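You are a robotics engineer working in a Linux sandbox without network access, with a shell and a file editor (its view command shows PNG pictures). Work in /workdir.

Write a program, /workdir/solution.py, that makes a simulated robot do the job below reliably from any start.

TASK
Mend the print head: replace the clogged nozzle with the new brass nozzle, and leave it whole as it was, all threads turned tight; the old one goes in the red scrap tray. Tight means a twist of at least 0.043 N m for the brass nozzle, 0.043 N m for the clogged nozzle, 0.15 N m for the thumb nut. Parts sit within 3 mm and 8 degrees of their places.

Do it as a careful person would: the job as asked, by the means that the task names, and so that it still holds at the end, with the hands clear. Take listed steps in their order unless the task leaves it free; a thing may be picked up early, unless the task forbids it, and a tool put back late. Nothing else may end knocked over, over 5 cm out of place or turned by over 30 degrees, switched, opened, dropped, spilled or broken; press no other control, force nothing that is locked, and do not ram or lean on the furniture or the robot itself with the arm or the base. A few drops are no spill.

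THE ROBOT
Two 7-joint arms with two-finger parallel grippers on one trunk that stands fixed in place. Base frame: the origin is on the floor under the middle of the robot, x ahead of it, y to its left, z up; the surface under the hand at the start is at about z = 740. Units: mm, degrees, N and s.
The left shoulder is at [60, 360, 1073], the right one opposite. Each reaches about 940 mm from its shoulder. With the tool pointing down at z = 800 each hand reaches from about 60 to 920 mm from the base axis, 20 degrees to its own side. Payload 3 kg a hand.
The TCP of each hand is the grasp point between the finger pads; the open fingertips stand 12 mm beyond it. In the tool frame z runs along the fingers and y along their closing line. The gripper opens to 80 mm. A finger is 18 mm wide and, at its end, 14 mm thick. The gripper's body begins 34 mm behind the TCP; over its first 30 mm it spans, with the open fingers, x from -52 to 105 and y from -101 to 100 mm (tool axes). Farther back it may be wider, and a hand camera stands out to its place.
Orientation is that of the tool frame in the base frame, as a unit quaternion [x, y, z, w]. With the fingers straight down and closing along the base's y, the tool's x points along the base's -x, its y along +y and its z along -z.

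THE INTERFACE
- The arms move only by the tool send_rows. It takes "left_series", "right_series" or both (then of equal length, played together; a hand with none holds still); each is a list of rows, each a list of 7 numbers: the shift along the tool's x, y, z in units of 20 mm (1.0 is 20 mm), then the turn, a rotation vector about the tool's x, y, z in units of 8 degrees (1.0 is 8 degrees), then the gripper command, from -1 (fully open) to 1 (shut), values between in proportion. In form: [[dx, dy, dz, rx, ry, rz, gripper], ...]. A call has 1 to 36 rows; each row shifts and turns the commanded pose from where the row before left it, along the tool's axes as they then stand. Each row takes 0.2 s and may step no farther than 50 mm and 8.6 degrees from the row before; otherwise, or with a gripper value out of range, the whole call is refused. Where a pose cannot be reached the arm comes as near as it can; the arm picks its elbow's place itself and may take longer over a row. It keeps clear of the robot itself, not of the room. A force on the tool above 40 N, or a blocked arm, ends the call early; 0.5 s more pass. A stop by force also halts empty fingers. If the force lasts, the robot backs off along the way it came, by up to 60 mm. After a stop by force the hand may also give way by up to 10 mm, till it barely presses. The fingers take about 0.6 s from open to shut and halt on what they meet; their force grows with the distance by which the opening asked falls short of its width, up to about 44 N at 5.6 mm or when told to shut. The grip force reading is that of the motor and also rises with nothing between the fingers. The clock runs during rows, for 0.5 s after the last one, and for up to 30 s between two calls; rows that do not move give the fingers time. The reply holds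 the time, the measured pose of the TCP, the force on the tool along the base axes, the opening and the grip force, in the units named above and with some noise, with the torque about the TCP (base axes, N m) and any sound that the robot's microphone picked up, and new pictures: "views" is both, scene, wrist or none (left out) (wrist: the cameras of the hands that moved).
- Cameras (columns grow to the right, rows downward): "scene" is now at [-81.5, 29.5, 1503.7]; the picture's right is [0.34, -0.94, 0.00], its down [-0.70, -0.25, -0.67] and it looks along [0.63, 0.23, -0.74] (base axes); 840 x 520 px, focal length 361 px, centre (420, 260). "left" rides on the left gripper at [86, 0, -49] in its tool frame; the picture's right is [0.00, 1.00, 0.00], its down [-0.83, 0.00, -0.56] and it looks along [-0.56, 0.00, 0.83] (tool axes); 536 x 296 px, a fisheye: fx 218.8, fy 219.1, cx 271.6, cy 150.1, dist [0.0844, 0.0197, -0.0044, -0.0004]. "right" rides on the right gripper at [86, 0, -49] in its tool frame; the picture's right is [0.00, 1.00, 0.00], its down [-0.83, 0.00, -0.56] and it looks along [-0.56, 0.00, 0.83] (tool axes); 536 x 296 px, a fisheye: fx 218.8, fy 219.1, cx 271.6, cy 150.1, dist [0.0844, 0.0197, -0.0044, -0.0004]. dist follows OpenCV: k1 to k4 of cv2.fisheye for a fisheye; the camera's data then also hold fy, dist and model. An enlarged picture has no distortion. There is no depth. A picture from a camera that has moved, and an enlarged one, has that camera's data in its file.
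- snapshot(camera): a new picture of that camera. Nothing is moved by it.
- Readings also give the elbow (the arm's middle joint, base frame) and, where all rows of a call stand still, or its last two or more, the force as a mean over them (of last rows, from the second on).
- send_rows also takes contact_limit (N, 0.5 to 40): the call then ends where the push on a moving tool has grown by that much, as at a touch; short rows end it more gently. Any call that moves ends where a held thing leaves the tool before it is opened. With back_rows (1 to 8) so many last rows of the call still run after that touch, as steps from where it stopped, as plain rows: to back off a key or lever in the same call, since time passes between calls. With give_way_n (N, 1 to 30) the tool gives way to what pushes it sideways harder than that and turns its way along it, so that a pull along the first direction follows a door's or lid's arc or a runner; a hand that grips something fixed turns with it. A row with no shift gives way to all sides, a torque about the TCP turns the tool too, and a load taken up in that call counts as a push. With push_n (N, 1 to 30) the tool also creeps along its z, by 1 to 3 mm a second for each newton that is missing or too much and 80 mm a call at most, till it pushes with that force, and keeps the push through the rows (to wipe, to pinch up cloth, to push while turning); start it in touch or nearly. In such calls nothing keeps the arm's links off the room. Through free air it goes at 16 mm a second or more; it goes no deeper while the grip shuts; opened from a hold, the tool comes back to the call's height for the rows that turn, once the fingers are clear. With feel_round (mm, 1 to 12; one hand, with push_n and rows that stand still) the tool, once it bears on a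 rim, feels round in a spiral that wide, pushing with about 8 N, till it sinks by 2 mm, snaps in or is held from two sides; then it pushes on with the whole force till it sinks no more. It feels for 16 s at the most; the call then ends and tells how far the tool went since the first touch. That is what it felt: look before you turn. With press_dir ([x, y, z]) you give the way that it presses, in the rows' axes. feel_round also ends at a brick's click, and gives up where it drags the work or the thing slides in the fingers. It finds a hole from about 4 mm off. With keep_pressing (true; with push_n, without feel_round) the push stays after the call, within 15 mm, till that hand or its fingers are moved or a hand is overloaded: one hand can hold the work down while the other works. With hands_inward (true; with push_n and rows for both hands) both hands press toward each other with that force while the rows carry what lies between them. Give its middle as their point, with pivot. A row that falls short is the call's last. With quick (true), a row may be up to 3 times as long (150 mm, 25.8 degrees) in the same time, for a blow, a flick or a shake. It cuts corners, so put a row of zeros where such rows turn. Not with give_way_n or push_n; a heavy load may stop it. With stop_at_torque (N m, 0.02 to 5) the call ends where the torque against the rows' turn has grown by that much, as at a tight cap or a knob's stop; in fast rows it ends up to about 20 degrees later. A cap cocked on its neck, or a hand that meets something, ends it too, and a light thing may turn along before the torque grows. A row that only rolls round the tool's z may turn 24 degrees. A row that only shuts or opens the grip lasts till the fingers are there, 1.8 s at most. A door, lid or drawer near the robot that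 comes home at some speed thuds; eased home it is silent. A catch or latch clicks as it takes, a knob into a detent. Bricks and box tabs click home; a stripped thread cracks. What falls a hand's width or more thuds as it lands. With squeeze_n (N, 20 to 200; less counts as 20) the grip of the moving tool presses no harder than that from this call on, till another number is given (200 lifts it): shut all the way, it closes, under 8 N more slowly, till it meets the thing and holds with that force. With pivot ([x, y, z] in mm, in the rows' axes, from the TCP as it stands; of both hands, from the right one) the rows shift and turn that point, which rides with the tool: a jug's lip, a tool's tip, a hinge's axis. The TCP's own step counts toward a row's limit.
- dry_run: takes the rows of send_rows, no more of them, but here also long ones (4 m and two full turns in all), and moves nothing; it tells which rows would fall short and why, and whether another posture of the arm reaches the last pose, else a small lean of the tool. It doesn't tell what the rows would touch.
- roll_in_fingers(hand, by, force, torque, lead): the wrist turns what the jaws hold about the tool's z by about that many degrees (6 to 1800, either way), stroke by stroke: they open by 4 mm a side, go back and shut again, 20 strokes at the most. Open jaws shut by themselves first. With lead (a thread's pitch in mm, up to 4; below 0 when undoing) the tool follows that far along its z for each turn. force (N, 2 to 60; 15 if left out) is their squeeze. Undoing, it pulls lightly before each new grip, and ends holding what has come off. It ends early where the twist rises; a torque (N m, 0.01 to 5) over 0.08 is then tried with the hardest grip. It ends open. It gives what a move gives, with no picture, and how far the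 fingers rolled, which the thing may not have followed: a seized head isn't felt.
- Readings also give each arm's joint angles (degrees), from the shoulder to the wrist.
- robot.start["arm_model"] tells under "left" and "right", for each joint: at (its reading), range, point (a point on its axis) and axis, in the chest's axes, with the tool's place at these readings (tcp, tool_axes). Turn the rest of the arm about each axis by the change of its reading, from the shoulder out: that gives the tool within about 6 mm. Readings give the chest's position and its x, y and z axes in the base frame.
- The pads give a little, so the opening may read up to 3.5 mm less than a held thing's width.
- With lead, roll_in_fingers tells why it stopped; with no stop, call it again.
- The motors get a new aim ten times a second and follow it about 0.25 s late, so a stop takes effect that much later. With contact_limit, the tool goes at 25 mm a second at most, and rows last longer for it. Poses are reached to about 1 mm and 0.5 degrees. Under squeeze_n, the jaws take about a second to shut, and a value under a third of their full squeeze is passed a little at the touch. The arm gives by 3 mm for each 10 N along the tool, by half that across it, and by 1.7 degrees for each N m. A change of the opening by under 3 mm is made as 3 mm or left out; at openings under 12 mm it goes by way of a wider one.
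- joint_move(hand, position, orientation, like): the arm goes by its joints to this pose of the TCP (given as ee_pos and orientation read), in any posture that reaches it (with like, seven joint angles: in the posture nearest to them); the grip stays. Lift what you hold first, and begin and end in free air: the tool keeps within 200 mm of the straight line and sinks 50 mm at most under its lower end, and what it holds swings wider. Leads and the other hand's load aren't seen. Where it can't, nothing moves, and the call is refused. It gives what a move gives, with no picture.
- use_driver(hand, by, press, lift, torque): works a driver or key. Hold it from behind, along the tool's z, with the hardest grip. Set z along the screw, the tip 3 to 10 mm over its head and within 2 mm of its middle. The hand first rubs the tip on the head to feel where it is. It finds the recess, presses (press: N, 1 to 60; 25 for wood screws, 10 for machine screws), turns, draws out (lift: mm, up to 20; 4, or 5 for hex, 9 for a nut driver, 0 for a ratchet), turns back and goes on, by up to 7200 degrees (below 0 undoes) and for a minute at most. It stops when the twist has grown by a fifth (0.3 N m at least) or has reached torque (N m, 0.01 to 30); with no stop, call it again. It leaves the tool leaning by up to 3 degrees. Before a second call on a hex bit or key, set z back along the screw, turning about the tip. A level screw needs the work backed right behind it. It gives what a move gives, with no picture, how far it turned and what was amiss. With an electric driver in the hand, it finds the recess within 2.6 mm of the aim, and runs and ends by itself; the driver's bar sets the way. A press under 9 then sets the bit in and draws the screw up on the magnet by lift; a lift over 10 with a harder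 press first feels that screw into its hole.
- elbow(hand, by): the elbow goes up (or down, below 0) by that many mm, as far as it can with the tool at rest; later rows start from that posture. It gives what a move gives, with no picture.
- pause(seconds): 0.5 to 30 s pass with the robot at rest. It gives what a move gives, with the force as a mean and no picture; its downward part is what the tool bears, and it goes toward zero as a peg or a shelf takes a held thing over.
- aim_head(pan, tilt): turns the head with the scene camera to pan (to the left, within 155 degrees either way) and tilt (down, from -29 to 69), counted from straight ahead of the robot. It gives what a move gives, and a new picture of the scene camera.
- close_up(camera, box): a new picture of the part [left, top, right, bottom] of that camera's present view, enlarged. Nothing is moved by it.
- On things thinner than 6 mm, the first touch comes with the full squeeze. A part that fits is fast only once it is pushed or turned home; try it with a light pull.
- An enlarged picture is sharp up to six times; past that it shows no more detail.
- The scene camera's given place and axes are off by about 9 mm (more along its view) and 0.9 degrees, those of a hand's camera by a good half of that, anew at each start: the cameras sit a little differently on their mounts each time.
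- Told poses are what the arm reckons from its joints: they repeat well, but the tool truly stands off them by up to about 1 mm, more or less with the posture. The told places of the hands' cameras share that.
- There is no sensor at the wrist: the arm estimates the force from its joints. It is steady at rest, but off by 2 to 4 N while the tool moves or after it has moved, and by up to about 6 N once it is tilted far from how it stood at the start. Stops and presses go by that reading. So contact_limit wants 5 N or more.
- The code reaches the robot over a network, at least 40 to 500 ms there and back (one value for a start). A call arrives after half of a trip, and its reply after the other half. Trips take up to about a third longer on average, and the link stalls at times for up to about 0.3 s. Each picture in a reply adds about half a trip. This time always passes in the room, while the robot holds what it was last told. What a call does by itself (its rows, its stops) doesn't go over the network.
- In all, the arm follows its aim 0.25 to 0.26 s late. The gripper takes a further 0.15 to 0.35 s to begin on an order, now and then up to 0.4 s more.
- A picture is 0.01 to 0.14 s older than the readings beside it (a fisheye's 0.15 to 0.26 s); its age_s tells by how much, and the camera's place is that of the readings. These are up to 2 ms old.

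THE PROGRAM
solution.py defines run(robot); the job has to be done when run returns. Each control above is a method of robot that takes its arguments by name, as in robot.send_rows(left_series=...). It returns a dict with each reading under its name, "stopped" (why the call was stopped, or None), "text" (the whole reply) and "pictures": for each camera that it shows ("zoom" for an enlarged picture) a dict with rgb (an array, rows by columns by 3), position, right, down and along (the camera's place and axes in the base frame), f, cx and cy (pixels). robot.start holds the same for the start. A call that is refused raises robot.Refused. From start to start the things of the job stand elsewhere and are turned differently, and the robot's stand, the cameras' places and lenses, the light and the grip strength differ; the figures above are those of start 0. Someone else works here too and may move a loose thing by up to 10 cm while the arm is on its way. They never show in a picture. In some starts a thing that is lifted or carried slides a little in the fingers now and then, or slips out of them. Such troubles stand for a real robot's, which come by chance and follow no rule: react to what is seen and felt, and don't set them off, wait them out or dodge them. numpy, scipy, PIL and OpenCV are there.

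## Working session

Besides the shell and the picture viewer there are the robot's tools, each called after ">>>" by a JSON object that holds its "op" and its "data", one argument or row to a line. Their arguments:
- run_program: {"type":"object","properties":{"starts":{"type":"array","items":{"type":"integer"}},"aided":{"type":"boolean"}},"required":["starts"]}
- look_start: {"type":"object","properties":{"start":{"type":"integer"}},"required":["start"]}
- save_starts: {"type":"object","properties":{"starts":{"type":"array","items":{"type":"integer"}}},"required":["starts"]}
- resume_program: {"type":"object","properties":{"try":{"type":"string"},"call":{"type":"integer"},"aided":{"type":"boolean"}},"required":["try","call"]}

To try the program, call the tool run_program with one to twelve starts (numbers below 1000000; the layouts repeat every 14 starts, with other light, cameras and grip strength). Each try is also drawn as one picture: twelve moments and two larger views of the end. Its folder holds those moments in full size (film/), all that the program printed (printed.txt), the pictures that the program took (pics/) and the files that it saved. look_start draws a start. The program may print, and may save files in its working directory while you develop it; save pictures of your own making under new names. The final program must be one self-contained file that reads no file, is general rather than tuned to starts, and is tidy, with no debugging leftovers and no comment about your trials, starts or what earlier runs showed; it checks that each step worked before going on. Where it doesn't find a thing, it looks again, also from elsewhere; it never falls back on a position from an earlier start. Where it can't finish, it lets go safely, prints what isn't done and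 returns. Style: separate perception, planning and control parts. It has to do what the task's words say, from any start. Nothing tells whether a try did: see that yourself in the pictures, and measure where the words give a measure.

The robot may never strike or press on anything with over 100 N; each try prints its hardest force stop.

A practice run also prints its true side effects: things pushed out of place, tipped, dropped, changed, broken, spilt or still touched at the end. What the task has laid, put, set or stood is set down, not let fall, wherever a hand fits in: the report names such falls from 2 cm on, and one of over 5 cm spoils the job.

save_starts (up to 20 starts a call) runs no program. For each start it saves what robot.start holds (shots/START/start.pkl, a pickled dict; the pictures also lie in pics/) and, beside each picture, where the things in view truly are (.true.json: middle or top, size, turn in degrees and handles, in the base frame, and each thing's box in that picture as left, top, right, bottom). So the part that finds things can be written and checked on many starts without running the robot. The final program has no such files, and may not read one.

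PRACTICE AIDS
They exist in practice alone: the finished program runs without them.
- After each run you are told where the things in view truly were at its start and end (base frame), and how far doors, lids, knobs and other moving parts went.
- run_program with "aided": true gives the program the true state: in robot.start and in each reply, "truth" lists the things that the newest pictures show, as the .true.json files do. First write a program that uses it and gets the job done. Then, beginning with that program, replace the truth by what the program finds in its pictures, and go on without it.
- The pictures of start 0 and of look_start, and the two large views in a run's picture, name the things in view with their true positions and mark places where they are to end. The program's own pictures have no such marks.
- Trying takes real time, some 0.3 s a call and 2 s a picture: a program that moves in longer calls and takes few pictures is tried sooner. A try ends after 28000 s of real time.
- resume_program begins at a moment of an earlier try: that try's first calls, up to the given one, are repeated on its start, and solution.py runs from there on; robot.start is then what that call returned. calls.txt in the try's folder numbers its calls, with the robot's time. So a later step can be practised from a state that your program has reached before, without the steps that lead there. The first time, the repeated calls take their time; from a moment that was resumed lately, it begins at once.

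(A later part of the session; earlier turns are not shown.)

```bash
cd /workdir && cat src/d_ctrl.py; cat dev/debug.py; cat dev/tr.sh dev/rolls.sh
```

```text
# ======================================================================================================================
# CONTROL: one arm with its gripper and camera
# ======================================================================================================================

class Setback(Exception):
    """A step has not worked. The job takes stock and tries it again."""


class Hand:
    STRIDE, SWING = 26.0, 7.0       # the longest row in free air
    TOUCH = 6.0                     # N, what counts as a touch
    TURNS = 16                      # more than any thread has
    FOLDED = (0, -45, 0, 150, 0, 75, 0)

    def __init__(self, robot, side, room):
        self.robot, self.side, self.room = robot, side, room
        self.chain = Chain(robot.start, side)
        self.read(robot.start)
        self.lens = robot.start["pictures"][side]
        self.camera = inv(self.pose) @ camera_pose(self.lens)
        self.order = self.opening           # the opening asked for
        self.mount = self.pad_view = None   # the camera's error, once it is known, and the view that told it
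        self.load = self.held = None        # what the hand holds, and that thing's pose in the tool's frame

    def read(self, reply):
        self.pose = shift(*reply[f"{self.side}_ee_pos"])
        self.pose[:3, :3] = Rotation.from_quat(reply[f"{self.side}_orientation"]).as_matrix()
        self.joints = np.array(reply[f"{self.side}_joint angles"], float)
        self.opening = reply[f"{self.side}_gripper_width"]

    def send(self, steps, **options):
        """Play steps, which are poses in the tool's frame. Returns the last reply."""
        rows = [[*(at(step) / 20).tolist(), *(turn_of(step) / 8).tolist(), float(np.clip(1 - self.order / 40, -1, 1))]
                for step in steps]
        for first in range(0, len(rows), 36):
            reply = self.robot.send_rows(**{f"{self.side}_series": rows[first:first + 36]}, **options)
            self.read(reply)
            if self.load and (self.opening < 2 or "left the tool" in (reply["stopped"] or "")):
                kind, self.load = self.load, None
                raise Setback(f"the {kind.name} has slipped out of the fingers")
            if reply["stopped"]:
                break
        return reply

    def steps(self, poses, stride):
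        """The steps through poses, with a halt at each corner, which the arm would otherwise cut."""
        steps, course = [], np.zeros(3)
        for first, last in zip([self.pose, *poses], poses):
            leg = at(last) - at(first)
            if length(leg) > 3:
                if length(course) and angle_between(leg, course) > 35:
                    steps.append(np.eye(4))
                course = leg
            count = max(length(leg) / stride, length(turn_of(inv(first) @ last)) / self.SWING)
            stations = [between(first, last, share) for share in np.linspace(0, 1, 2 + int(count))]
            steps += [inv(a) @ b for a, b in zip(stations, stations[1:]) if not is_near(a, b, 0.02, 0.01)]
        return steps or [np.eye(4)]

    def follow(self, poses, stride=STRIDE):
        """Go through poses in free air."""
        stopped = self.send(self.steps(poses, stride))["stopped"]
        if stopped:
            raise Setback(f"the {self.side} arm was stopped: {stopped}")

    def settle(self, goal, within=0.7):
        """Get exactly to a pose nearby. The joints overshoot small steps, so these are made short."""
        for _ in range(4):
            if is_near(self.pose, goal, within, 0.3):
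                return
            self.follow([between(self.pose, goal, 0.65) if is_near(self.pose, goal, 2, 1) else goal], 10)
        if not is_near(self.pose, goal, 2.5, 1.5):
            raise Setback(f"the {self.side} arm has not reached its pose")

    def choose(self, options, without=(), **wishes):
        return choose(self.room, self.chain, self.joints, options, without, **wishes)

    def travel(self, option):
        """Go to the pose above an option, clear of things. An empty hand narrows at the start and widens at the end."""
        opening = self.order if self.load else option.opening
        if is_near(self.pose, option.hover, 2, 1) and self.order == opening:
            return
        self.order = min(self.order, opening)
        if np.abs(self.joints[1:3]).min() > 27 and not is_near(self.pose, option.hover, 30, 20):
            self.read(self.robot.elbow(hand=self.side, by=300))
        balls = travel_balls(self.opening if self.load else self.order, self.load, self.held)
        poses = route(self.room, self.chain, self.pose, self.joints, option.hover, option.joints, balls)
        if poses:
            self.follow(poses)
        if not poses or not is_near(self.pose, option.hover, 10, 3):
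            self.swing_over(option)
        self.settle(option.hover, 1.0)
        self.order = opening
        self.send([np.eye(4)] * 2)

    def swing_over(self, option):
        """Change the arm's posture by its joints, high above the things and drawn back from them."""
        def aloft(pose):
            outward = at(pose) - self.chain.shoulder
            place = self.chain.shoulder + min(length(outward[:2]), 480) * heading(azimuth(outward))
            return put_at(pose, np.r_[place[:2], self.room.table + 300])

        def climbed(pose):
            return shift(z=max(0, self.room.table + 170 - pose[2, 3])) @ pose

        self.follow([climbed(self.pose), aloft(self.pose)])
        self.move_joints(aloft(option.hover), option.joints)
        self.follow([climbed(option.hover), option.hover])

    def move_joints(self, goal, like):
        like = self.chain.solve([goal], [like])[0][0]
        reply = self.robot.joint_move(hand=self.side, position=at(goal).tolist(), like=like.tolist(),
                                      orientation=Rotation.from_matrix(goal[:3, :3]).as_quat().tolist())
        self.read(reply)
        if reply["stopped"]:
            raise Setback(f"the {self.side} arm was stopped: {reply['stopped']}")

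    def park(self, swing=0):
        """Fold the arm, swung to the left by an angle. The last part goes by the joints: rows swing the elbow out."""
        if self.pose[2, 3] < self.room.table + 280:
            halfway = drawn_back(self.chain, azimuth(at(self.pose) - self.chain.shoulder), 480)
            self.travel(Option(0, halfway, 80, 0, self.chain.postures([halfway], self.joints)[0][0]))
        goal = drawn_back(self.chain, swing, 310)
        if not is_near(self.pose, goal, 10, 3):
            self.move_joints(goal, self.FOLDED)

    def rise(self, height, stride=6):
        self.follow([shift(z=height) @ self.pose], stride)

    def lower(self, goal, slack, stride=4):
        """Go to a pose below, slowly at the end, or as far as a touch allows. Returns the height left to go.

        The force reading jumps as the arm starts off, so a touch more than slack above the goal is felt for twice."""
        touched = np.inf
        for _ in range(8):
            left = self.pose[2, 3] - goal[2, 3]
            station, pace = (shift(z=5) @ goal, stride) if left > 6.5 else (goal, 1.2)
            stopped = self.send(self.steps([station], pace), contact_limit=self.TOUCH)["stopped"]
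            left = self.pose[2, 3] - goal[2, 3]
            if stopped and (left < slack or left > touched - 1.5) or not stopped and station is goal:
                break
            touched = left if stopped else np.inf
        return left

    def push(self, force, **options):
        """Press straight down for a moment, then ease off."""
        down = (self.pose[:3, :3].T @ -UP).tolist()
        self.send([np.eye(4)] * 8, push_n=force, press_dir=down, **options)
        self.send([np.eye(4)] * 6, push_n=1, press_dir=down)

    def open(self, opening):
        self.order, self.load = opening, None
        self.send([np.eye(4)])

    def close(self, kind, pose):
        """Shut the jaws on a thing that is at the given pose."""
        self.order = 0
        self.send([np.eye(4)], squeeze_n=kind.squeeze)
        if self.opening < 2:
            raise Setback(f"the jaws have missed the {kind.name}")
        self.take(kind, pose)

    def take(self, kind, pose):
        held = inv(self.pose) @ pose
        self.load, self.held = kind, shift(y=-moved(held, kind.middle)[1]) @ held
        self.room.places.pop(kind, None)

    def roll(self, way, place, **options):
        """Give what is between the jaws one turn, in (1) or out (-1). Returns why that stopped, if it did.

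        The wrist is first wound back and centred over the place, so that the strokes need no swing of the elbow."""
        angle = self.chain.roll_to_start(self.joints, way)
        count = int(abs(angle) / 15)
        if count:
            self.send([np.eye(4)] + [turn(z=15 * np.sign(angle))] * count)
        self.settle(pointing(place, azimuth(self.pose[:3, 0])), 1.0)
        reply = self.robot.roll_in_fingers(hand=self.side, by=360 * way, lead=PITCH * way, force=26, **options)
        self.read(reply)
        return reply["stopped"] or ""

    def unscrew(self, place):
        """Undo the part between the open jaws. Returns whether it has come off, and is in the jaws."""
        for _ in range(self.TURNS):
            stopped = self.roll(-1, place)
            if stopped:
                return "come off" in stopped and "still held" in stopped
        return False

    def tighten(self, place, height, torque):
        """Screw in the part between the open jaws from a height. Returns whether it stood the torque twice running."""
        stood = False
        for count in range(self.TURNS):
            stopped = self.roll(1, place + UP * max(height - count * PITCH, 0.7), torque=torque)
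            if stopped and (stood or "rose to the torque" not in stopped):
                return "rose to the torque" in stopped
            stood = bool(stopped)
        return False

    def nip_up(self):
        """Twist a small tight part till the fingers slip on it, since a new grip may have eased it by a few degrees."""
        opening, self.order = self.order, 0
        self.send([np.eye(4)], squeeze_n=30)
        self.send([turn(z=3)] * 10 + [np.eye(4)] * 2)
        self.open(opening)

    def look(self, point, zoom):
        part = zoom_box(self.lens, moved(inv(self.pose @ self.camera), point), zoom)
        picture = self.robot.close_up(camera=self.side, box=part)["pictures"]["zoom"]
        return View(picture, self.pose, self.opening, np.zeros(6) if self.mount is None else self.mount)

    def look_at(self, kind, point):
        """A view of a point, enlarged to suit the thing that is expected there."""
        distance = length(point - at(self.pose @ self.camera))
        return self.look(point, float(np.clip(2.5 * distance / (90 + 1.9 * kind.radius), 1.5, 6)))

    def check_load(self):
        """See how the held thing sits in the fingers. Returns whether it is known well enough to be fitted."""
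        view = self.look_at(self.load, moved(self.pose @ self.held, self.load.middle))
        self.held, firm = in_hand(view, self.load, self.held)
        return firm


# ---------------- development wrapper (not part of the final program) ----------------
import pickle, time, traceback, functools
np.set_printoptions(precision=1, suppress=True, linewidth=200)
_LOG = open('trace.txt', 'w'); _S = dict(n=0, t=0.0, depth=0, truth={}); _REC = []
def _log(*a):
    print(f"{_S['n']:4d} {_S['t']:6.1f} " + ' ' * _S['depth'] + ' '.join(str(x) for x in a), file=_LOG, flush=True)
def _fmt(v):
    if isinstance(v, Kind): return v.name.split()[0] if 'noz' in v.name else v.name.split()[-1]
    if isinstance(v, Hand): return v.side
    if isinstance(v, View): return f'pic{getattr(v, "n", 0)}'
    if isinstance(v, Option): return f'<c{v.cost:.1f} {_tool(v.pose)} w{v.opening:.0f} q{None if v.joints is None else v.joints.round().astype(int).tolist()}>'.replace(', ', ',')
    if isinstance(v, np.ndarray) and v.shape == (4, 4): return f'{at(v)}z{(v[:3, 2] * 100).round().astype(int)}y{azimuth(v[:3, 0]):.0f}'
    if isinstance(v, np.ndarray): return str(v) if v.size < 10 else '[..]'
    if isinstance(v, (float, np.floating)): return f'{v:.2f}'
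    if isinstance(v, (list, tuple)): return '(' + ' '.join(_fmt(x) for x in v[:4]) + ')' if not (len(v) and isinstance(v[0], np.ndarray) and v[0].ndim == 2 and v[0].shape[1] == 3) else '..'
    if callable(v): return getattr(v, '__name__', '.')
    return str(v)
def _tool(T):
    side = azimuth(T[:3, 1]) + 90
    return f"{at(T)} s{(side + 180) % 360 - 180:.0f} l{np.degrees(np.arctan2(T[:3, 2] @ heading(side), -T[2, 2])):.0f}"
class _Robot:
    def __init__(s, r): s.r = r; s.start = r.start; s.Refused = r.Refused
    def __getattr__(s, name):
        def call(**k):
            try: r = getattr(s.r, name)(**k)
            except s.r.Refused as e:
                _log('REFUSED', name, e); raise
            _S['n'] += 1; _S['t'] = r.get('time', _S['t'])
            for t in r.get('truth', ()):
                if 'centre' in t: _S['truth'][t['name']] = (t, _S['n'])
            side = k.get('hand') or ('left' if 'left_series' in k else 'right' if 'right_series' in k else None)
            if side:
                rows = k.get(side + '_series', ()); T = shift(*r[side + '_ee_pos']); T[:3, :3] = Rotation.from_quat(r[side + '_orientation']).as_matrix()
                known = ('left', 'right', 'chest', 'head', 'time', 'stops so far', 'text', 'pictures', 'truth')
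                extra = {a: b for a, b in r.items() if not a.startswith(known) and b is not None}
                _log('.', name[:4], side[0], len(rows), {a: (b if not isinstance(b, list) else '..') for a, b in k.items() if 'series' not in a and a != 'hand'} or '', _tool(T), 'w', r[side + '_gripper_width'], 'F', np.array(r[side + '_contact_force']),
                     np.round(r[side + '_joint angles']).astype(int) if len(rows) > 12 or not rows else '', (str(extra.get('stopped', '')).split('):')[-1][:60] + ' ' + str({a: b for a, b in extra.items() if not a.startswith('stopped')})[:120]) if extra else '')
            return r
        return call
def _wrap(owner, name, pre=False, rec=False):
    f = owner[name] if isinstance(owner, dict) else getattr(owner, name)
    @functools.wraps(f)
    def g(*a, **k):
        args = ' '.join(_fmt(x) for x in a if not isinstance(x, (Job, Room)) and not (isinstance(x, list) and x and isinstance(x[0], Option)))
        if pre: _log('>', name, args)
        _S['depth'] += 1; t0 = time.process_time()
        try: r = f(*a, **k)
        except Exception as e:
            _S['depth'] -= 1; _log('!', name, repr(e)[:200], '' if isinstance(e, Setback) else traceback.format_exc()[-400:]); raise
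        _S['depth'] -= 1
        if not pre or r is not None: _log('=', name, '' if pre else args, '->', _fmt(r), f'{time.process_time() - t0:.1f}s' if time.process_time() - t0 > 1 and not pre else '')
        if rec and isinstance(a[0], View):
            _REC.append(dict(f=name, n=a[0].n, tool=a[0].tool, opening=a[0].opening, mount=a[0].m, kind=getattr(a[1], 'name', None) if len(a) > 1 else None,
                             arg=[x for x in a[2:] if isinstance(x, (np.ndarray, float))], res=r if name != 'search' else r[:3]))
            t = _S['truth'].get(_REC[-1]['kind'])
            if t and t[1] == _S['n']:
                _REC[-1]['truth'] = t[0]
                pose = a[0].tool @ r[0] if name == 'in_hand' else r[0][1] if name == 'search' and r else None
                _log('   truth', t[0]['centre'], 'yaw', t[0]['yaw'], 'tilt', t[0]['tilt'], '' if pose is None else f'mine {moved(pose, (a[1].corners.min(0) + a[1].corners.max(0)) / 2)} tilt {angle_between(pose[:3, 2], UP):.1f}', f"intool {moved(inv(a[0].tool), t[0]['centre'])}" if name == 'in_hand' else '')
        return r
    owner.__setitem__(name, g) if isinstance(owner, dict) else setattr(owner, name, g)
_vinit = View.__init__
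def _vi(s, picture, tool=None, opening=None, mount=np.zeros(6)):
    _vinit(s, picture, tool, opening, mount); s.n = _S['n'] + 1; s.m = mount
View.__init__ = _vi
for _n in [n for n in vars(Job) if not n.startswith('_') and n not in ('steps', 'run', 'insist', 'use', 'go', 'find_leaflet', 'set_head', 'approach', 'look_at_seat', 'recall') and callable(getattr(Job, n))]: _wrap(Job, _n, pre=True)
for _n in ('swing_over',): _wrap(Hand, _n, pre=True)
for _n in ('choose', 'lower'): _wrap(Hand, _n)
for _n in ('search', 'in_hand', 'on_seat', 'calibrate_on_pads'): _wrap(globals(), _n, rec=True)
for _n in ('calibrate_on_head', 'effort'): _wrap(globals(), _n)
def _dump(tag, **k):
    room = _S['job'].room
    pickle.dump(dict(k, table=room.table, places={a.name: b for a, b in room.places.items()}, map=room.map and vars(room.map),
                     hands={h.side: dict(pose=h.pose, joints=h.joints, opening=h.opening, load=getattr(h.load, 'name', None), held=h.held, mount=h.mount) for h in _S['job'].hands}), open(f"dump_{_S['n']}_{tag}.pkl", 'wb'))
_ji = Job.__init__
def _jinit(s, robot): _ji(s, robot); _S['job'] = s; pickle.dump({a: b for a, b in robot.start.items() if a != 'pictures'}, open('start.pkl', 'wb'))
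Job.__init__ = _jinit
_route = route
def route(room, chain, *a):
    r = _route(room, chain, *a)
    if r is None: _log('ROUTE NONE'); _dump('route', args=a, side='left' if chain.shoulder[1] > 0 else 'right')
    return r
_si = Setback.__init__
def _sinit(s, *a): _si(s, *a); _dump('setback')
Setback.__init__ = _sinit
_loc = Job.locate
_la = Hand.look_at
def _look_at(s, *a):
    _S['view'] = _la(s, *a); return _S['view']
Hand.look_at = _look_at
def _locate(s, hand, kind, *a):
    prior = s.room.places.get(kind); r = _loc(s, hand, kind, *a); v = _S['view']
    if kind in s.room.places: _REC.append(dict(f='locate', n=v.n, tool=v.tool, opening=v.opening, mount=v.m, kind=kind.name, arg=[prior], res=s.room.places[kind], truth=_S['truth'].get(kind.name, [None])[0]))
    pass; _log('   located', _fmt(s.room.places.get(kind)), 'truth', *([_S['truth'][kind.name][0][k] for k in ('centre', 'yaw', 'tilt')] if kind.name in _S['truth'] else ())); return r
Job.locate = _locate
_print = print
def print(*a, **k):
    if 'file' in k: return _print(*a, **k)
    _log('PRINT', *a); _print(f"[{_S['n']}]", str(a[0])[:110])
_run = run
def run(robot):
    try:
        _run(_Robot(robot))
    except Exception:
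        _log(traceback.format_exc()); _print(traceback.format_exc()[-500:])
    finally:
        pickle.dump(_REC, open('rec.pkl', 'wb')); _print('calls', _S['n'], 'time', _S['t'], 'cpu', round(time.process_time()))
#!/bin/bash
# tr.sh run from to [a]: compact trace
f=/workdir/runs/$1/trace.txt
if [ "$4" = a ]; then g='^$'; else g=' \. send\|= choose\|> locate\|   truth'; fi
awk -v a=$2 -v b=$3 '$1>=a && $1<=b' $f | grep -v "$g" | sed -E "s/^ *([0-9]+) +[0-9.]+/\1/; s/\{'contact_limit': 6.0\}/CL/; s/the force on the tool changed by as much as was asked.*/TOUCH/; s/\[ +/[/g; s/([0-9.]) +([-0-9])/\1 \2/g; s/ +$//; s/ +\]/]/g; s/is_about \.\. 2//" | cut -c1-${W:-170}
#!/bin/bash
for r in /workdir/runs/$1*; do echo "${r##*/}: $(grep ' \. roll' $r/trace.txt | sed -E "s/.*'by': (-?)360.*'fingers rolled': (-?[0-9]+)\.0, 'strokes': ([0-9]+).*/\2\/\3/; s/.*'by': (-?)360.*/?/" | sed 's/360\/3/o/' | tr '\n' ' ')"; done
```

>>> {"op": "run_program", "data": {
  "starts": [121,136,137,138,126,127,128,129,130,131,132,135],
  "aided": true
}}

```text
start 121: the program ran to its end; ended at 1212 s after 478 calls; force stops 0; side effects: none; picture: runs/043_start121/film.png
truly, at the start (base frame, mm): fan duct middle [730.0, 53.0, 846.0], turned -90.0 degrees; thumb nut middle [730.0, 98.0, 852.0], turned -90.0 degrees; red scrap tray top [695.0, 276.0, 744.0], turned -83.0 degrees; red scrap tray middle [695.0, 276.0, 751.0], turned -83.0 degrees
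truly, at the end (base frame, mm): fan duct middle [730.0, 53.0, 846.0], turned -90.0 degrees; thumb nut middle [730.0, 98.0, 852.0], turned 108.0 degrees; clogged nozzle middle [700.0, 281.0, 751.0], turned 120.0 degrees; red scrap tray top [695.0, 276.0, 744.0], turned -83.0 degrees
[478] The print head is mended.
calls 478 time 1211.6 cpu 61

start 136: the program ran to its end; ended at 1116 s after 428 calls; force stops 0; side effects: none; picture: runs/043_start136/film.png
truly, at the start (base frame, mm): fan duct middle [780.0, 103.0, 846.0], turned -90.0 degrees; brass nozzle middle [708.0, 26.0, 746.0], turned -45.0 degrees; thumb nut middle [780.0, 148.0, 852.0], turned -90.0 degrees; red scrap tray top [703.0, 294.0, 744.0], turned -81.0 degrees; red scrap tray middle [703.0, 294.0, 751.0], turned -81.0 degrees
truly, at the end (base frame, mm): fan duct middle [780.0, 103.0, 846.0], turned -90.0 degrees; brass nozzle middle [780.0, 100.0, 839.0], turned -149.0 degrees; thumb nut middle [780.0, 148.0, 852.0], turned -171.0 degrees; clogged nozzle middle [703.0, 297.0, 751.0], turned 118.0 degrees; red scrap tray top [703.0, 294.0, 744.0], turned -81.0 degrees
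[428] The print head is mended.
calls 428 time 1116.4 cpu 27

start 137: the program ran to its end; ended at 1067 s after 397 calls; force stops 0; side effects: none; picture: runs/043_start137/film.png
truly, at the start (base frame, mm): fan duct middle [549.0, 412.0, 846.0], turned -45.0 degrees; brass nozzle middle [526.0, 311.0, 746.0], turned -77.0 degrees; silicone sock middle [552.0, 410.0, 840.0], turned -45.0 degrees; thumb nut middle [518.0, 444.0, 852.0], turned -45.0 degrees; clogged nozzle middle [552.0, 410.0, 839.0], turned -45.0 degrees; red scrap tray top [717.0, 367.0, 744.0], turned 0.0 degrees
truly, at the end (base frame, mm): fan duct middle [550.0, 412.0, 846.0], turned -45.0 degrees; brass nozzle middle [552.0, 410.0, 839.0], turned 95.0 degrees; silicone sock middle [552.0, 410.0, 840.0], turned 102.0 degrees; thumb nut middle [518.0, 444.0, 852.0], turned 111.0 degrees; clogged nozzle middle [721.0, 371.0, 751.0], turned 150.0 degrees; red scrap tray top [717.0, 367.0, 744.0], turned 0.0 degrees
[123] Setback: the silicone sock has slipped out of the fingers
[397] The print head is mended.
calls 397 time 1066.8 cpu 28

start 138: the program ran to its end; ended at 672 s after 290 calls; force stops 0; side effects: none; picture: runs/043_start138/film.png
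truly, at the start (base frame, mm): fan duct middle [730.0, -47.0, 846.0], turned -90.0 degrees; brass nozzle middle [819.0, 24.0, 746.0], turned -93.0 degrees; thumb nut middle [730.0, -2.0, 852.0], turned -90.0 degrees; red scrap tray top [692.0, 146.0, 744.0], turned -67.0 degrees; red scrap tray middle [692.0, 146.0, 751.0], turned -67.0 degrees
truly, at the end (base frame, mm): fan duct middle [633.0, -89.0, 748.0], turned -150.0 degrees; brass nozzle middle [946.0, 41.0, 747.0], turned -165.0 degrees; silicone sock middle [650.0, -271.0, 752.0], turned -120.0 degrees; thumb nut middle [651.0, -171.0, 748.0], turned 107.0 degrees; clogged nozzle middle [682.0, 126.0, 751.0], turned -28.0 degrees; red scrap tray top [692.0, 146.0, 744.0], turned -67.0 degrees
[241] Setback: the jaws have missed the brass nozzle
[257] Setback: no hand can get at the brass nozzle
[265] Setback: no hand can get at the brass nozzle
[273] Setback: no hand can get at the brass nozzle
[281] Setback: no hand can get at the brass nozzle
[289] Setback: no hand can get at the brass nozzle
[290] Not done: fit the brass nozzle; fit the silicone sock; fit the fan duct; fit the thumb nut; check the clogged 
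calls 290 time 672.2 cpu 74

start 126: the program ran to its end; ended at 1175 s after 453 calls; force stops 0; side effects: none; picture: runs/043_start126/film.png
truly, at the start (base frame, mm): fan duct middle [680.0, 103.0, 846.0], turned -90.0 degrees; brass nozzle middle [575.0, 117.0, 746.0], turned -143.0 degrees; silicone sock middle [680.0, 100.0, 840.0], turned -90.0 degrees; thumb nut middle [680.0, 148.0, 852.0], turned -90.0 degrees; red scrap tray top [669.0, 293.0, 744.0], turned -59.0 degrees; red scrap tray middle [669.0, 293.0, 751.0], turned -59.0 degrees; leaflet middle [874.0, 108.0, 873.0], turned -90.0 degrees
truly, at the end (base frame, mm): fan duct middle [681.0, 103.0, 846.0], turned -90.0 degrees; brass nozzle middle [680.0, 100.0, 839.0], turned -172.0 degrees; thumb nut middle [680.0, 148.0, 852.0], turned 63.0 degrees; clogged nozzle middle [673.0, 294.0, 751.0], turned 121.0 degrees; red scrap tray top [669.0, 293.0, 744.0], turned -59.0 degrees
[453] The print head is mended.
calls 453 time 1175.0 cpu 43

start 127: the program ran to its end; ended at 1354 s after 493 calls; force stops 0; side effects: none; picture: runs/043_start127/film.png
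truly, at the start (base frame, mm): fan duct middle [680.0, 53.0, 846.0], turned -90.0 degrees; brass nozzle middle [580.0, -33.0, 746.0], turned -104.0 degrees; thumb nut middle [680.0, 98.0, 852.0], turned -90.0 degrees; red scrap tray top [746.0, 204.0, 744.0], turned 170.0 degrees
truly, at the end (base frame, mm): fan duct middle [680.0, 53.0, 846.0], turned -90.0 degrees; brass nozzle middle [680.0, 50.0, 839.0], turned 81.0 degrees; thumb nut middle [680.0, 98.0, 852.0], turned -102.0 degrees; clogged nozzle middle [754.0, 204.0, 750.0], turned 90.0 degrees; red scrap tray top [747.0, 205.0, 744.0], turned 170.0 degrees
[493] The print head is mended.
calls 493 time 1353.8 cpu 84

start 128: the program ran to its end; ended at 1120 s after 379 calls; force stops 0; side effects: none; picture: runs/043_start128/film.png
truly, at the start (base frame, mm): fan duct middle [680.0, 103.0, 846.0], turned -90.0 degrees; brass nozzle middle [772.0, 29.0, 746.0], turned 20.0 degrees; silicone sock middle [680.0, 100.0, 840.0], turned -90.0 degrees; thumb nut middle [680.0, 148.0, 852.0], turned -90.0 degrees; red scrap tray top [587.0, 240.0, 744.0], turned -88.0 degrees; red scrap tray middle [587.0, 240.0, 751.0], turned -88.0 degrees
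truly, at the end (base frame, mm): fan duct middle [680.0, 103.0, 846.0], turned -90.0 degrees; thumb nut middle [680.0, 148.0, 852.0], turned 57.0 degrees; clogged nozzle middle [586.0, 238.0, 751.0], turned 120.0 degrees; red scrap tray top [587.0, 240.0, 744.0], turned -88.0 degrees; red scrap tray middle [587.0, 240.0, 751.0], turned -88.0 degrees
[379] The print head is mended.
calls 379 time 1119.5 cpu 19

start 129: the program ran to its end; ended at 1053 s after 394 calls; force stops 0; side effects: none; picture: runs/043_start129/film.png
truly, at the start (base frame, mm): fan duct middle [730.0, 3.0, 846.0], turned -90.0 degrees; brass nozzle middle [693.0, -147.0, 746.0], turned -84.0 degrees; thumb nut middle [730.0, 48.0, 852.0], turned -90.0 degrees; red scrap tray top [751.0, 150.0, 744.0], turned -161.0 degrees; red scrap tray middle [751.0, 150.0, 751.0], turned -161.0 degrees
truly, at the end (base frame, mm): fan duct middle [730.0, 3.0, 846.0], turned -90.0 degrees; brass nozzle middle [730.0, 0.0, 839.0], turned -123.0 degrees; thumb nut middle [730.0, 48.0, 852.0], turned 71.0 degrees; clogged nozzle middle [759.0, 156.0, 751.0], turned -62.0 degrees; red scrap tray top [751.0, 150.0, 744.0], turned -161.0 degrees
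[394] The print head is mended.
calls 394 time 1052.8 cpu 29

start 130: the program ran to its end; ended at 1171 s after 440 calls; force stops 0; side effects: none; picture: runs/043_start130/film.png
truly, at the start (base frame, mm): fan duct middle [730.0, 53.0, 846.0], turned -90.0 degrees; brass nozzle middle [798.0, -153.0, 746.0], turned -140.0 degrees; thumb nut middle [730.0, 98.0, 852.0], turned -90.0 degrees; red scrap tray top [851.0, -51.0, 744.0], turned -12.0 degrees
truly, at the end (base frame, mm): fan duct middle [730.0, 53.0, 846.0], turned -90.0 degrees; brass nozzle middle [730.0, 50.0, 839.0], turned 178.0 degrees; thumb nut middle [730.0, 98.0, 852.0], turned 48.0 degrees; clogged nozzle middle [865.0, -55.0, 751.0], turned -93.0 degrees; red scrap tray top [851.0, -51.0, 744.0], turned -12.0 degrees
[440] The print head is mended.
calls 440 time 1170.5 cpu 39

start 131: the program ran to its end; ended at 1070 s after 396 calls; force stops 0; side effects: none; picture: runs/043_start131/film.png
truly, at the start (base frame, mm): fan duct middle [780.0, 53.0, 846.0], turned -90.0 degrees; brass nozzle middle [659.0, 108.0, 746.0], turned -82.0 degrees; thumb nut middle [780.0, 98.0, 852.0], turned -90.0 degrees; red scrap tray top [765.0, 280.0, 744.0], turned -105.0 degrees; red scrap tray middle [765.0, 280.0, 751.0], turned -105.0 degrees
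truly, at the end (base frame, mm): fan duct middle [780.0, 53.0, 846.0], turned -90.0 degrees; brass nozzle middle [780.0, 50.0, 839.0], turned -172.0 degrees; thumb nut middle [780.0, 98.0, 852.0], turned 10.0 degrees; clogged nozzle middle [764.0, 281.0, 751.0], turned 180.0 degrees; red scrap tray top [765.0, 280.0, 744.0], turned -105.0 degrees
[396] The print head is mended.
calls 396 time 1069.9 cpu 21

start 132: the program ran to its end; ended at 1066 s after 413 calls; force stops 0; side effects: none; picture: runs/043_start132/film.png
truly, at the start (base frame, mm): fan duct middle [680.0, 3.0, 846.0], turned -90.0 degrees; brass nozzle middle [614.0, -118.0, 746.0], turned -22.0 degrees; silicone sock middle [680.0, 0.0, 840.0], turned -90.0 degrees; thumb nut middle [680.0, 48.0, 852.0], turned -90.0 degrees; red scrap tray top [638.0, 150.0, 744.0], turned 29.0 degrees; red scrap tray middle [638.0, 150.0, 751.0], turned 29.0 degrees
truly, at the end (base frame, mm): fan duct middle [680.0, 3.0, 846.0], turned -90.0 degrees; brass nozzle middle [680.0, 0.0, 839.0], turned -168.0 degrees; thumb nut middle [680.0, 48.0, 852.0], turned 56.0 degrees; clogged nozzle middle [638.0, 151.0, 751.0], turned -60.0 degrees; red scrap tray top [638.0, 150.0, 744.0], turned 29.0 degrees
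[285] Setback: the fan duct has slipped out of the fingers
[413] The print head is mended.
calls 413 time 1066.1 cpu 23

start 135: the program ran to its end; ended at 1291 s after 452 calls; force stops 0; side effects: none; picture: runs/043_start135/film.png
truly, at the start (base frame, mm): fan duct middle [730.0, 53.0, 846.0], turned -90.0 degrees; brass nozzle middle [780.0, 12.0, 746.0], turned -47.0 degrees; thumb nut middle [730.0, 98.0, 852.0], turned -90.0 degrees; red scrap tray top [695.0, 276.0, 744.0], turned -83.0 degrees; red scrap tray middle [695.0, 276.0, 751.0], turned -83.0 degrees
truly, at the end (base frame, mm): fan duct middle [730.0, 53.0, 846.0], turned -90.0 degrees; thumb nut middle [730.0, 98.0, 852.0], turned 102.0 degrees; clogged nozzle middle [698.0, 281.0, 750.0], turned 120.0 degrees; red scrap tray top [695.0, 276.0, 744.0], turned -83.0 degrees
[452] The print head is mended.
calls 452 time 1290.8 cpu 62
```

```bash
cd /workdir && W=200 dev/tr.sh 043_start138 205 260 a | head -120; grep -n "brass" runs/043_start138/trace.txt | grep -i "truth\|located" | head
```

```text
205    . send r 1  [688.5 140. 808.3] s-120 l-20 w 11.9 F [-3.5 -0.8 -0.8]
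206     . send r 8 CL [687.9 140.7 780.6] s-120 l-20 w 11.9 F [-3.2 0. 0.2]
207     . send r 5 CL [688.2 139.7 776.2] s-120 l-20 w 11.9 F [-0.7 -1.7 1.6]
207    = lower right [688.2 140.1 775.1]z[17 30 -94]y-120 4 -> 1.10
208    . send r 1  [688. 139.2 774.9] s-120 l-20 w 24.8 F [-1. -0.2 2.]
209    . send r 6  [687.7 139.3 806.3] s-120 l-20 w 24.8 F [-1.3 -2.2 1.5]
209   = set_down  -> True
209   > locate right clogged
210    = search pic211 clogged 745.26  -> ((0.75 [689.4 142. 751.8]z[-48 -87 0]y-123) (0.20 [668.2 97.9 751.7]z[38 93 0]y-112) (0.17 [665. 99.6 751.8]z[52 86 0]y-105) (0.13 [642.9 153.1 751.8]z[29 -96
210       truth [682.0, 126.0, 751.0] yaw -28.0 tilt 90 mine [680.4 125.9 751.8] tilt 90.0
210    > locate right clogged False
211       located [690. 142.5 751.8]z[-49 -87 0]y-126 truth [682.0, 126.0, 751.0] -28.0 90
211      located [690. 142.5 751.8]z[-49 -87 0]y-126 truth [682.0, 126.0, 751.0] -28.0 90
211 > put_on brass
211  > pick right brass .
211   > descend right brass .
211    = choose right (brass) -> None
211  = pick  -> False
211  > fetch brass (right left)
211   > pick_anyhow brass (right left)
211    > pick right brass any_grips
211     > descend right brass .
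211      = choose right (brass) -> None
211    = pick  -> False
211    > pick left brass any_grips
211     > descend left brass .
211      = choose left (brass) -> <c6.3 [818.9 33.3 755.7] s-77 l40 w33 q[15,69,7,58,45,41,87]>
212      . send r 20  [434.7 -61.4 1099.4] s-142 l-0 w 24.8 F [-1.7 -2.6 -1.3] [48 -13 -9 129 -2 64 2]
213      . send r 1  [435.1 -61.2 1100.5] s-141 l-0 w 24.8 F [-0.8 -0.8 -0.1]
214      . send r 2  [435. -61.1 1100.3] s-141 l-0 w 79.6 F [-0.8 -0.7 -0.1]
215      . join r 0 {'position': '..', 'like': '..', 'orientation': '..'} [369.3 -359.9 1100.5] s-180 l-0 w 79.6 F [-1.1 -0.9 1.8] [0 -46 0 155 0  71 0]
215      > calibrate left
215       = choose left -> <c0.4 [669.9 -49.1 1026.3] s-180 l0 w80 q[32,37,3,71,-2,72,35]>
216       . send l 26  [670. -49.4 1025.7] s-180 l-0 w 79.9 F [1.4 -0.1 -0.6] [23 38 16 71 -11 72 39]
217       . send l 1  [670.1 -49.3 1025.5] s-180 l0 w 79.9 F [1. 0.1 -0.9]
218       . send l 1  [670.1 -49.6 1026.5] s-180 l0 w 79.9 F [1.3 0.4 -2.1]
219       . send l 1  [669.8 -48.6 1026.2] s-180 l-0 w 79.9 F [1.8 0. -1.5]
220       . send l 1  [669.9 -49.4 1026.5] s-180 l0 w 79.9 F [2. 0.1 -1.6]
221       . send l 2  [669.9 -49.3 1026.4] s-180 l0 w 79.9 F [2.2 0.2 -1.6]
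222       = calibrate_on_pads pic223 -> ([-3.1 3.9 -4.4 0.3 -0. -0.2] 0.93)
222      = choose left (brass) -> <c6.0 [818.9 33.3 755.7] s-77 l40 w33 q[14,69,9,59,43,41,88]>
223      . send l 28  [819.1 34.2 789.1] s-78 l40 w 33.1 F [4. -2.9 -1.2] [10 69 16 59 34 38 91]
224      . send l 1  [819.3 33. 786.6] s-77 l40 w 33.1 F [3.5 -2. -1.8]
225      . send l 1  [819.6 33.1 788.5] s-77 l40 w 33.1 F [3.5 -1.6 -2.9]
226      . send l 1  [818.7 34.1 787.7] s-77 l40 w 33.1 F [3.7 -2.5 -1.4]
227      . send l 1  [818.8 33.1 787.8] s-77 l40 w 33.1 F [5.3 -2.2 -1.9]
228      . send l 2  [818.9 33.1 787.8] s-77 l40 w 33.1 F [5.1 -2.3 -2.]
228      > locate left brass
229       = search pic230 brass 741.26  -> ((0.75 [890.5 -10.9 747.7]z[-76 65 0]y-58) (0.73 [890.9 -11.1 747.8]z[-76 65 0]y-41) (0.43 [753.4 29.6 747.8]z[36 -93 0]y106) (0.20 [737.5 7.5 747.8]z[100 -4
229          truth [876.0, 1.0, 747.0] yaw 46.0 tilt 90 mine [876.5 1.2 747.7] tilt 90.0
229       > locate left brass False
230        = search pic231 brass 741.26  -> ((0.61 [890. -11.4 747.7]z[-74 67 0]y-35) (0.12 [856.1 23.8 747.8]z[66 -75 0]y-87) (0.02 [846.4 10.3 747.8]z[98 -21 0]y-12))
230           truth [876.0, 1.0, 747.0] yaw 46.0 tilt 90 mine [876.3 1. 747.7] tilt 90.0
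230          located [890. -11.4 747.7]z[-74 67 0]y-35 truth [876.0, 1.0, 747.0] 46.0 90
230         located [890. -11.4 747.7]z[-74 67 0]y-35 truth [876.0, 1.0, 747.0] 46.0 90
230      = choose left (brass) -> None
230    = pick  -> False
230    > pick right brass tight_grips
230     > descend right brass .
230      = choose right (brass) -> None
230    = pick  -> False
230    > pick left brass tight_grips
230     > descend left brass .
230      = choose left (brass) -> <c4.0 [871.9 34.4 755.7] s-5 l40 w80 q[21,64,1,60,-35,20,-135]> 1.6s
230      = choose left (brass) -> <c4.0 [871.9 34.4 755.7] s-5 l40 w80 q[21,64,1,60,-35,20,-135]> 1.6s
231      . send l 36  [861.4 56. 899.9] s99 l-15 w 33.1 F [2.5 1.4 -0.2] [8 60 21 63 -29 32 -50]
232      . send l 19  [871.8 35.3 868.3] s-5 l40 w 33.1 F [2.5 -2.4 1.5] [10 66 19 58 -58 26 -126]
233      . send l 1  [871.6 34.9 866.2] s-5 l40 w 33.1 F [3.3 -3.6 0.8]
234      . send l 1  [871.6 33.6 867.9] s-5 l40 w 33.1 F [2.7 -2.7 0.4]
235      . send l 2  [871.7 33.7 867.8] s-5 l40 w 79.9 F [2.8 -2.7 0.4]
235      > locate left brass
236         located [890. -11.5 747.7]z[-73 69 0]y79 truth [876.0, 1.0, 747.0] 46.0 90
236      = choose left (brass) -> <c3.1 [872.2 34.7 755.7] s-5 l40 w80 q[21,64,1,60,-35,20,-135]> 1.6s
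237      . send l 1  [872.7 34.8 867.8] s-5 l40 w 79.9 F [2.9 -3.1 0.1]
238       . send l 27 CL [870.1 35.4 760.1] s-5 l40 w 79.9 F [2.7 -1. -0.2] [14 83 16 43 -58 23 -126]
239       . send l 5 CL [872.6 34.4 756.8] s-5 l40 w 79.9 F [3.2 -1.1 0.8]
239      = lower left [872.2 34.7 755.7]z[64 -6 -77]y-5 2 -> 1.06
240      . send l 1  [872.7 34.6 757.] s-5 l40 w 79.9 F [3.2 -1.2 0.9]
240     = descend  -> <c3.1 [872.2 34.7 755.7] s-5 l40 w80 q[21,64,1,60,-35,20,-135]>
241     . send l 1 {'squeeze_n': 200.0} [872.7 34.5 757.2] s-5 l40 w 0.0 F [2.7 -1.5 0.6]
241    ! pick Setback('the jaws have missed the brass nozzle')
241   ! pick_anyhow Setback('the jaws have missed the brass nozzle')
241  ! fetch Setback('the jaws have missed the brass nozzle')
241 ! put_on Setback('the jaws have missed the brass nozzle')
241 PRINT Setback: the jaws have missed the brass nozzle
241 > back_off
242  . send l 1  [872.7 34.5 757.2] s-5 l40 w 25.9 F [2.6 -1.5 0.7]
243  . send l 6  [872.4 34. 792.] s-5 l40 w 25.9 F [2.8 -1.7 -2.9]
243 > take_stock
243  = choose left -> <c0.8 [669.9 -49.1 1026.3] s-180 l0 w80 q[32,37,3,71,-2,72,35]>
244  . send l 36  [695.9 -38.5 1013.1] s164 l-4 w 25.9 F [0.7 -2.8 -0.9] [24 40 13 70 -13 68 23]
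245  . send l 3  [669.8 -49.3 1026.6] s180 l-0 w 25.9 F [3.2 -1. -0.3]
246  . send l 1  [669.7 -48.1 1026.8] s-180 l0 w 25.9 F [2.6 -0.7 -0.2]
247  . send l 1  [669.7 -49.1 1026.2] s-180 l-0 w 25.9 F [2.1 -0.8 0.6]
248  . send l 1  [669.6 -49.2 1026.] s180 l-0 w 25.9 F [1.9 -0.1 -0.8]
249  . send l 1  [670.1 -49. 1026.8] s-180 l0 w 25.9 F [2.9 -1. -0.4]
250  . send l 2  [670.3 -48.5 1026.1] s-180 l0 w 79.6 F [2.7 -0.9 -1.]
250  > locate left tray
251   = search pic252 tray 741.26  -> ((0.47 [691.9 144.4 741.2]z[0 0 100]y113) (0.47 [691.9 144.4 741.2]z[0 0 100]y113) (0.47 [691.9 144.4 741.2]z[0 0 100]y113) (0.25 [687.6 154.6 741.3]z[0 0 100]y11
251      truth [692.0, 146.0, 751.0] yaw -67.0 tilt 0 mine [691.9 144.5 752.7] tilt 0.1
251     located [692.1 144.9 740.7]z[0 0 100]y113 truth [692.0, 146.0, 751.0] -67.0 0
251  > locate left duct
252   = search pic253 duct 741.26  -> ((0.63 [630.1 -90.6 741.2]z[0 0 100]y30) (0.32 [630.1 -90.4 741.3]z[0 0 100]y-146) (0.27 [630. -90.3 757.7]z[0 0 -100]y32) (0.27 [630.1 -90.4 741.3]z[0 0 100]y13)
252      truth [633.0, -89.0, 748.0] yaw -150.0 tilt 0 mine [632.9 -89. 749.5] tilt 0.1
252     located [630.1 -90.6 741.2]z[0 0 100]y30 truth [633.0, -89.0, 748.0] -150.0 0
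252  > locate left sock
253     located [649.5 -270.9 741.2]z[0 0 100]y60 truth [650.0, -271.0, 752.0] -120.0 0
253  > locate left nut
254     located [650.2 -170.9 741.3]z[0 0 100]y152 truth [651.0, -171.0, 748.0] 107.0 0
254  > locate left brass
255   = search pic256 brass 741.26  -> ((0.67 [950.1 21.3 747.8]z[-26 97 0]y-78) (0.53 [952.7 22.8 747.8]z[-43 90 0]y-110) (0.03 [919.2 60.1 747.8]z[87 -50 0]y-35))
255      truth [946.0, 41.0, 747.0] yaw -165.0 tilt 90 mine [945.3 39.2 747.8] tilt 90.0
255   > locate left brass False
256    = search pic257 brass 741.26  -> ((0.65 [948.5 20.9 747.8]z[-22 98 0]y115) (0.59 [952.5 22.7 747.8]z[-47 89 0]y-60) (0.03 [919.2 60.1 747.8]z[86 -51 0]y-33))
256       truth [946.0, 41.0, 747.0] yaw -165.0 tilt 90 mine [944.5 39. 747.8] tilt 90.0
256      located [948.5 20.9 747.8]z[-22 98 0]y115 truth [946.0, 41.0, 747.0] -165.0 90
256     located [948.5 20.9 747.8]z[-22 98 0]y115 truth [946.0, 41.0, 747.0] -165.0 90
256  > locate left clogged
257     located [691.1 140.8 751.8]z[-49 -87 0]y-125 truth [682.0, 126.0, 751.0] -28.0 90
257 > put_on brass
```

View /workdir/runs/043_start138/film.png

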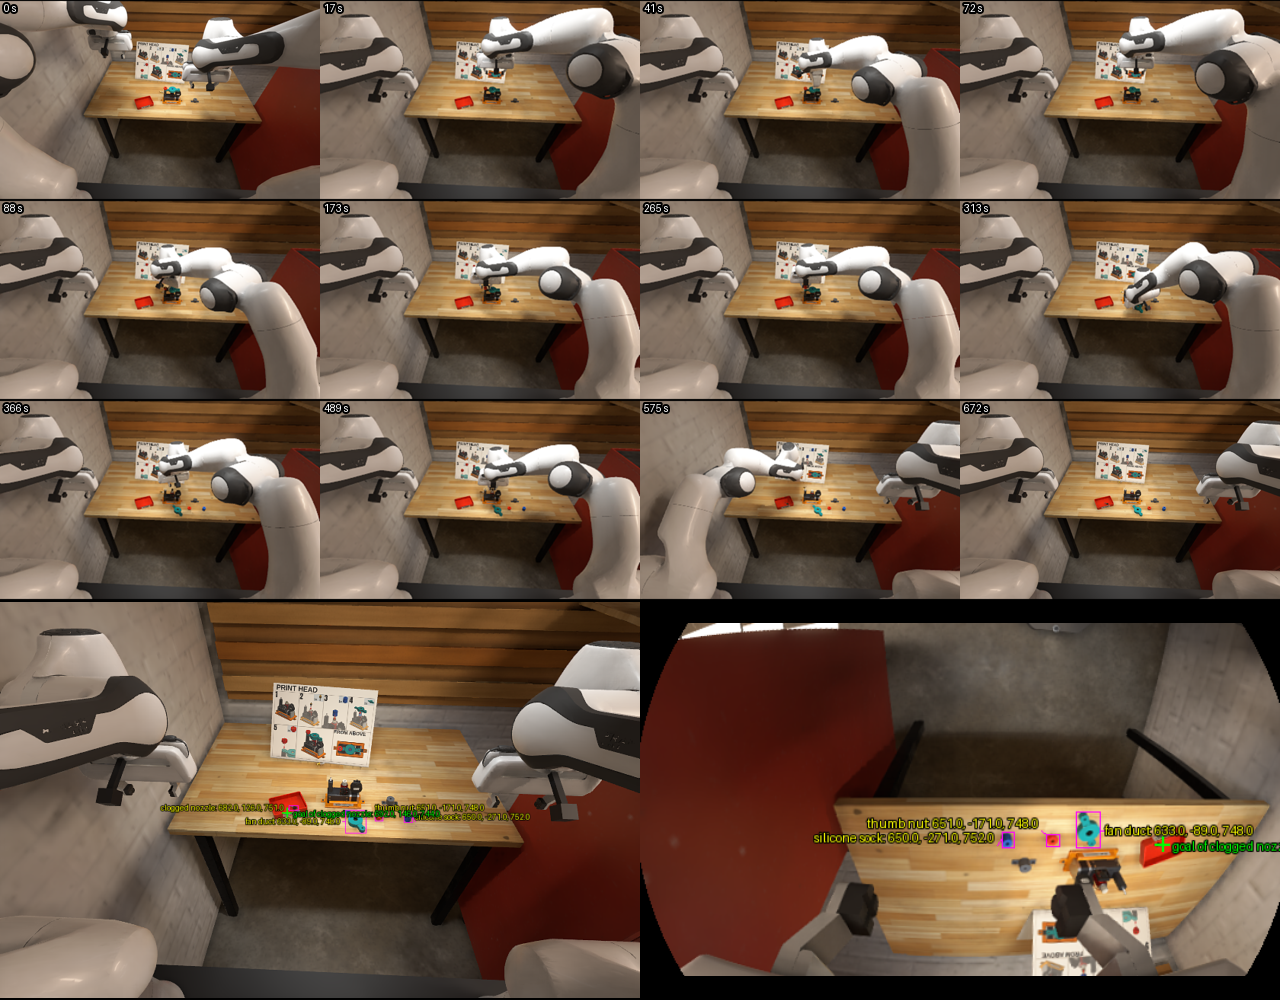

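```bash
cd /workdir && cat dev/ld.py dev/mkres.py | cut -c1-220; ls runs/043_start138/*.pkl; grep -c . runs/043_start138/calls.txt; for r in runs/04[0-3]*; do grep -H -A14 "pick .* tight_grips" $r/trace.txt | grep -m1 "= choose.*<c" | sed -E 's/runs.//; s/.trace.txt//; s/ +/ /g' | cut -c1-150; done
```

```text
import types,sys,pickle,time
src=''.join(open(f'/workdir/src/{n}.py').read() for n in ('a_head','b_percep','c_plan','d_ctrl','e_job'))
m=types.ModuleType('m'); sys.modules['m']=m; exec(src,m.__dict__); globals().update({k:v for k,v in m.__dict__.items() if not k.startswith('__')})
K={k.name:k for k in (*PARTS,TRAY,HOLDER,LEAFLET,HEAD)}
def load(run,dump):
    d=pickle.load(open(f'/workdir/runs/{run}/{dump}','rb')); st=pickle.load(open(f'/workdir/runs/{run}/start.pkl','rb'))
    room=Room(d['table']); room.places={K[a]:b for a,b in d['places'].items()}; room.map=TableMap.__new__(TableMap); vars(room.map).update(d['map'])
    return d,st,room
"""mkres.py run dumpfile 'code' -> dev/res.py: resume harness"""
import sys,pickle,base64,zlib,numpy as np
run,dump,code=sys.argv[1:4]; s=int(run.split('start')[1])
d=pickle.load(open(f'/workdir/runs/{run}/{dump}','rb')); st=pickle.load(open(f'/workdir/runs/{run}/start.pkl','rb'))
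import json
st['pictures']={}
for side in ('left','right'):
    p=json.load(open(f'/workdir/runs/{run}/pics/000_{side}.json')); p={k:np.array(v) if isinstance(v,list) else v for k,v in p.items()}; p['rgb']=np.zeros((296,536,3),'uint8'); st['pictures'][side]=p
blob=base64.b64encode(zlib.compress(pickle.dumps((d,st)))).decode()
open('/workdir/dev/res.py','w').write(f'''
def _run(robot):
    import base64, zlib
    d, st = pickle.loads(zlib.decompress(base64.b64decode("{blob}")))
    now, robot.start = robot.start, st
    job = Job(robot); room = job.room; K = {{k.name: k for k in (NEW_NOZZLE, OLD_NOZZLE, NUT, SOCK, DUCT, TRAY, HOLDER, LEAFLET, HEAD)}}
    room.table = d['table']; room.places = {{K[a]: b for a, b in d['places'].items()}}; room.map = TableMap.__new__(TableMap); vars(room.map).update(d['map'])
    for h in job.hands:
        x = d['hands'][h.side]; h.read(now); h.mount = x['mount']; h.load = K.get(x['load']); h.held = x['held']; h.order = 0 if h.load else h.opening
    job.hands.sort(key=lambda h: list(d['hands']).index(h.side)); job.busy = min(job.hands, key=lambda h: length(at(h.pose) - at(room.places[HEAD])))
    {code}
''')
runs/043_start138/dump_241_setback.pkl
runs/043_start138/dump_257_setback.pkl
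runs/043_start138/dump_265_setback.pkl
runs/043_start138/dump_273_setback.pkl
runs/043_start138/dump_281_setback.pkl
runs/043_start138/dump_289_setback.pkl
runs/043_start138/rec.pkl
runs/043_start138/start.pkl
290
040_start107- 202 548.3 = choose left (brass) -> <c-8.8 [802.5 80.3 754.4] s-15 l1 w80 q[20,61,2,52,-2,65,-174]> 
042_start121- 222 529.0 = choose left (brass) -> <c-11.5 [808.5 81.5 754.9] s-18 l3 w80 q[19,61,3,53,-3,62,-177]> 
043_start121- 206 526.6 = choose left (brass) -> <c-10.8 [808.9 81.1 754.8] s-18 l3 w80 q[19,61,3,53,-3,63,-177]> 
043_start127- 245 678.0 = choose right (brass) -> <c2.4 [631.2 22.6 755. ] s0 l40 w80 q[31,33,3,108,-82,22,-73]> 10.4s
043_start135- 193 557.6 = choose left (brass) -> <c-8.6 [806. 79.8 753.8] s-18 l2 w80 q[19,62,3,52,-3,64,-176]> 
043_start138- 230 560.4 = choose left (brass) -> <c4.0 [871.9 34.4 755.7] s-5 l40 w80 q[21,64,1,60,-35,20,-135]> 1.6s
```

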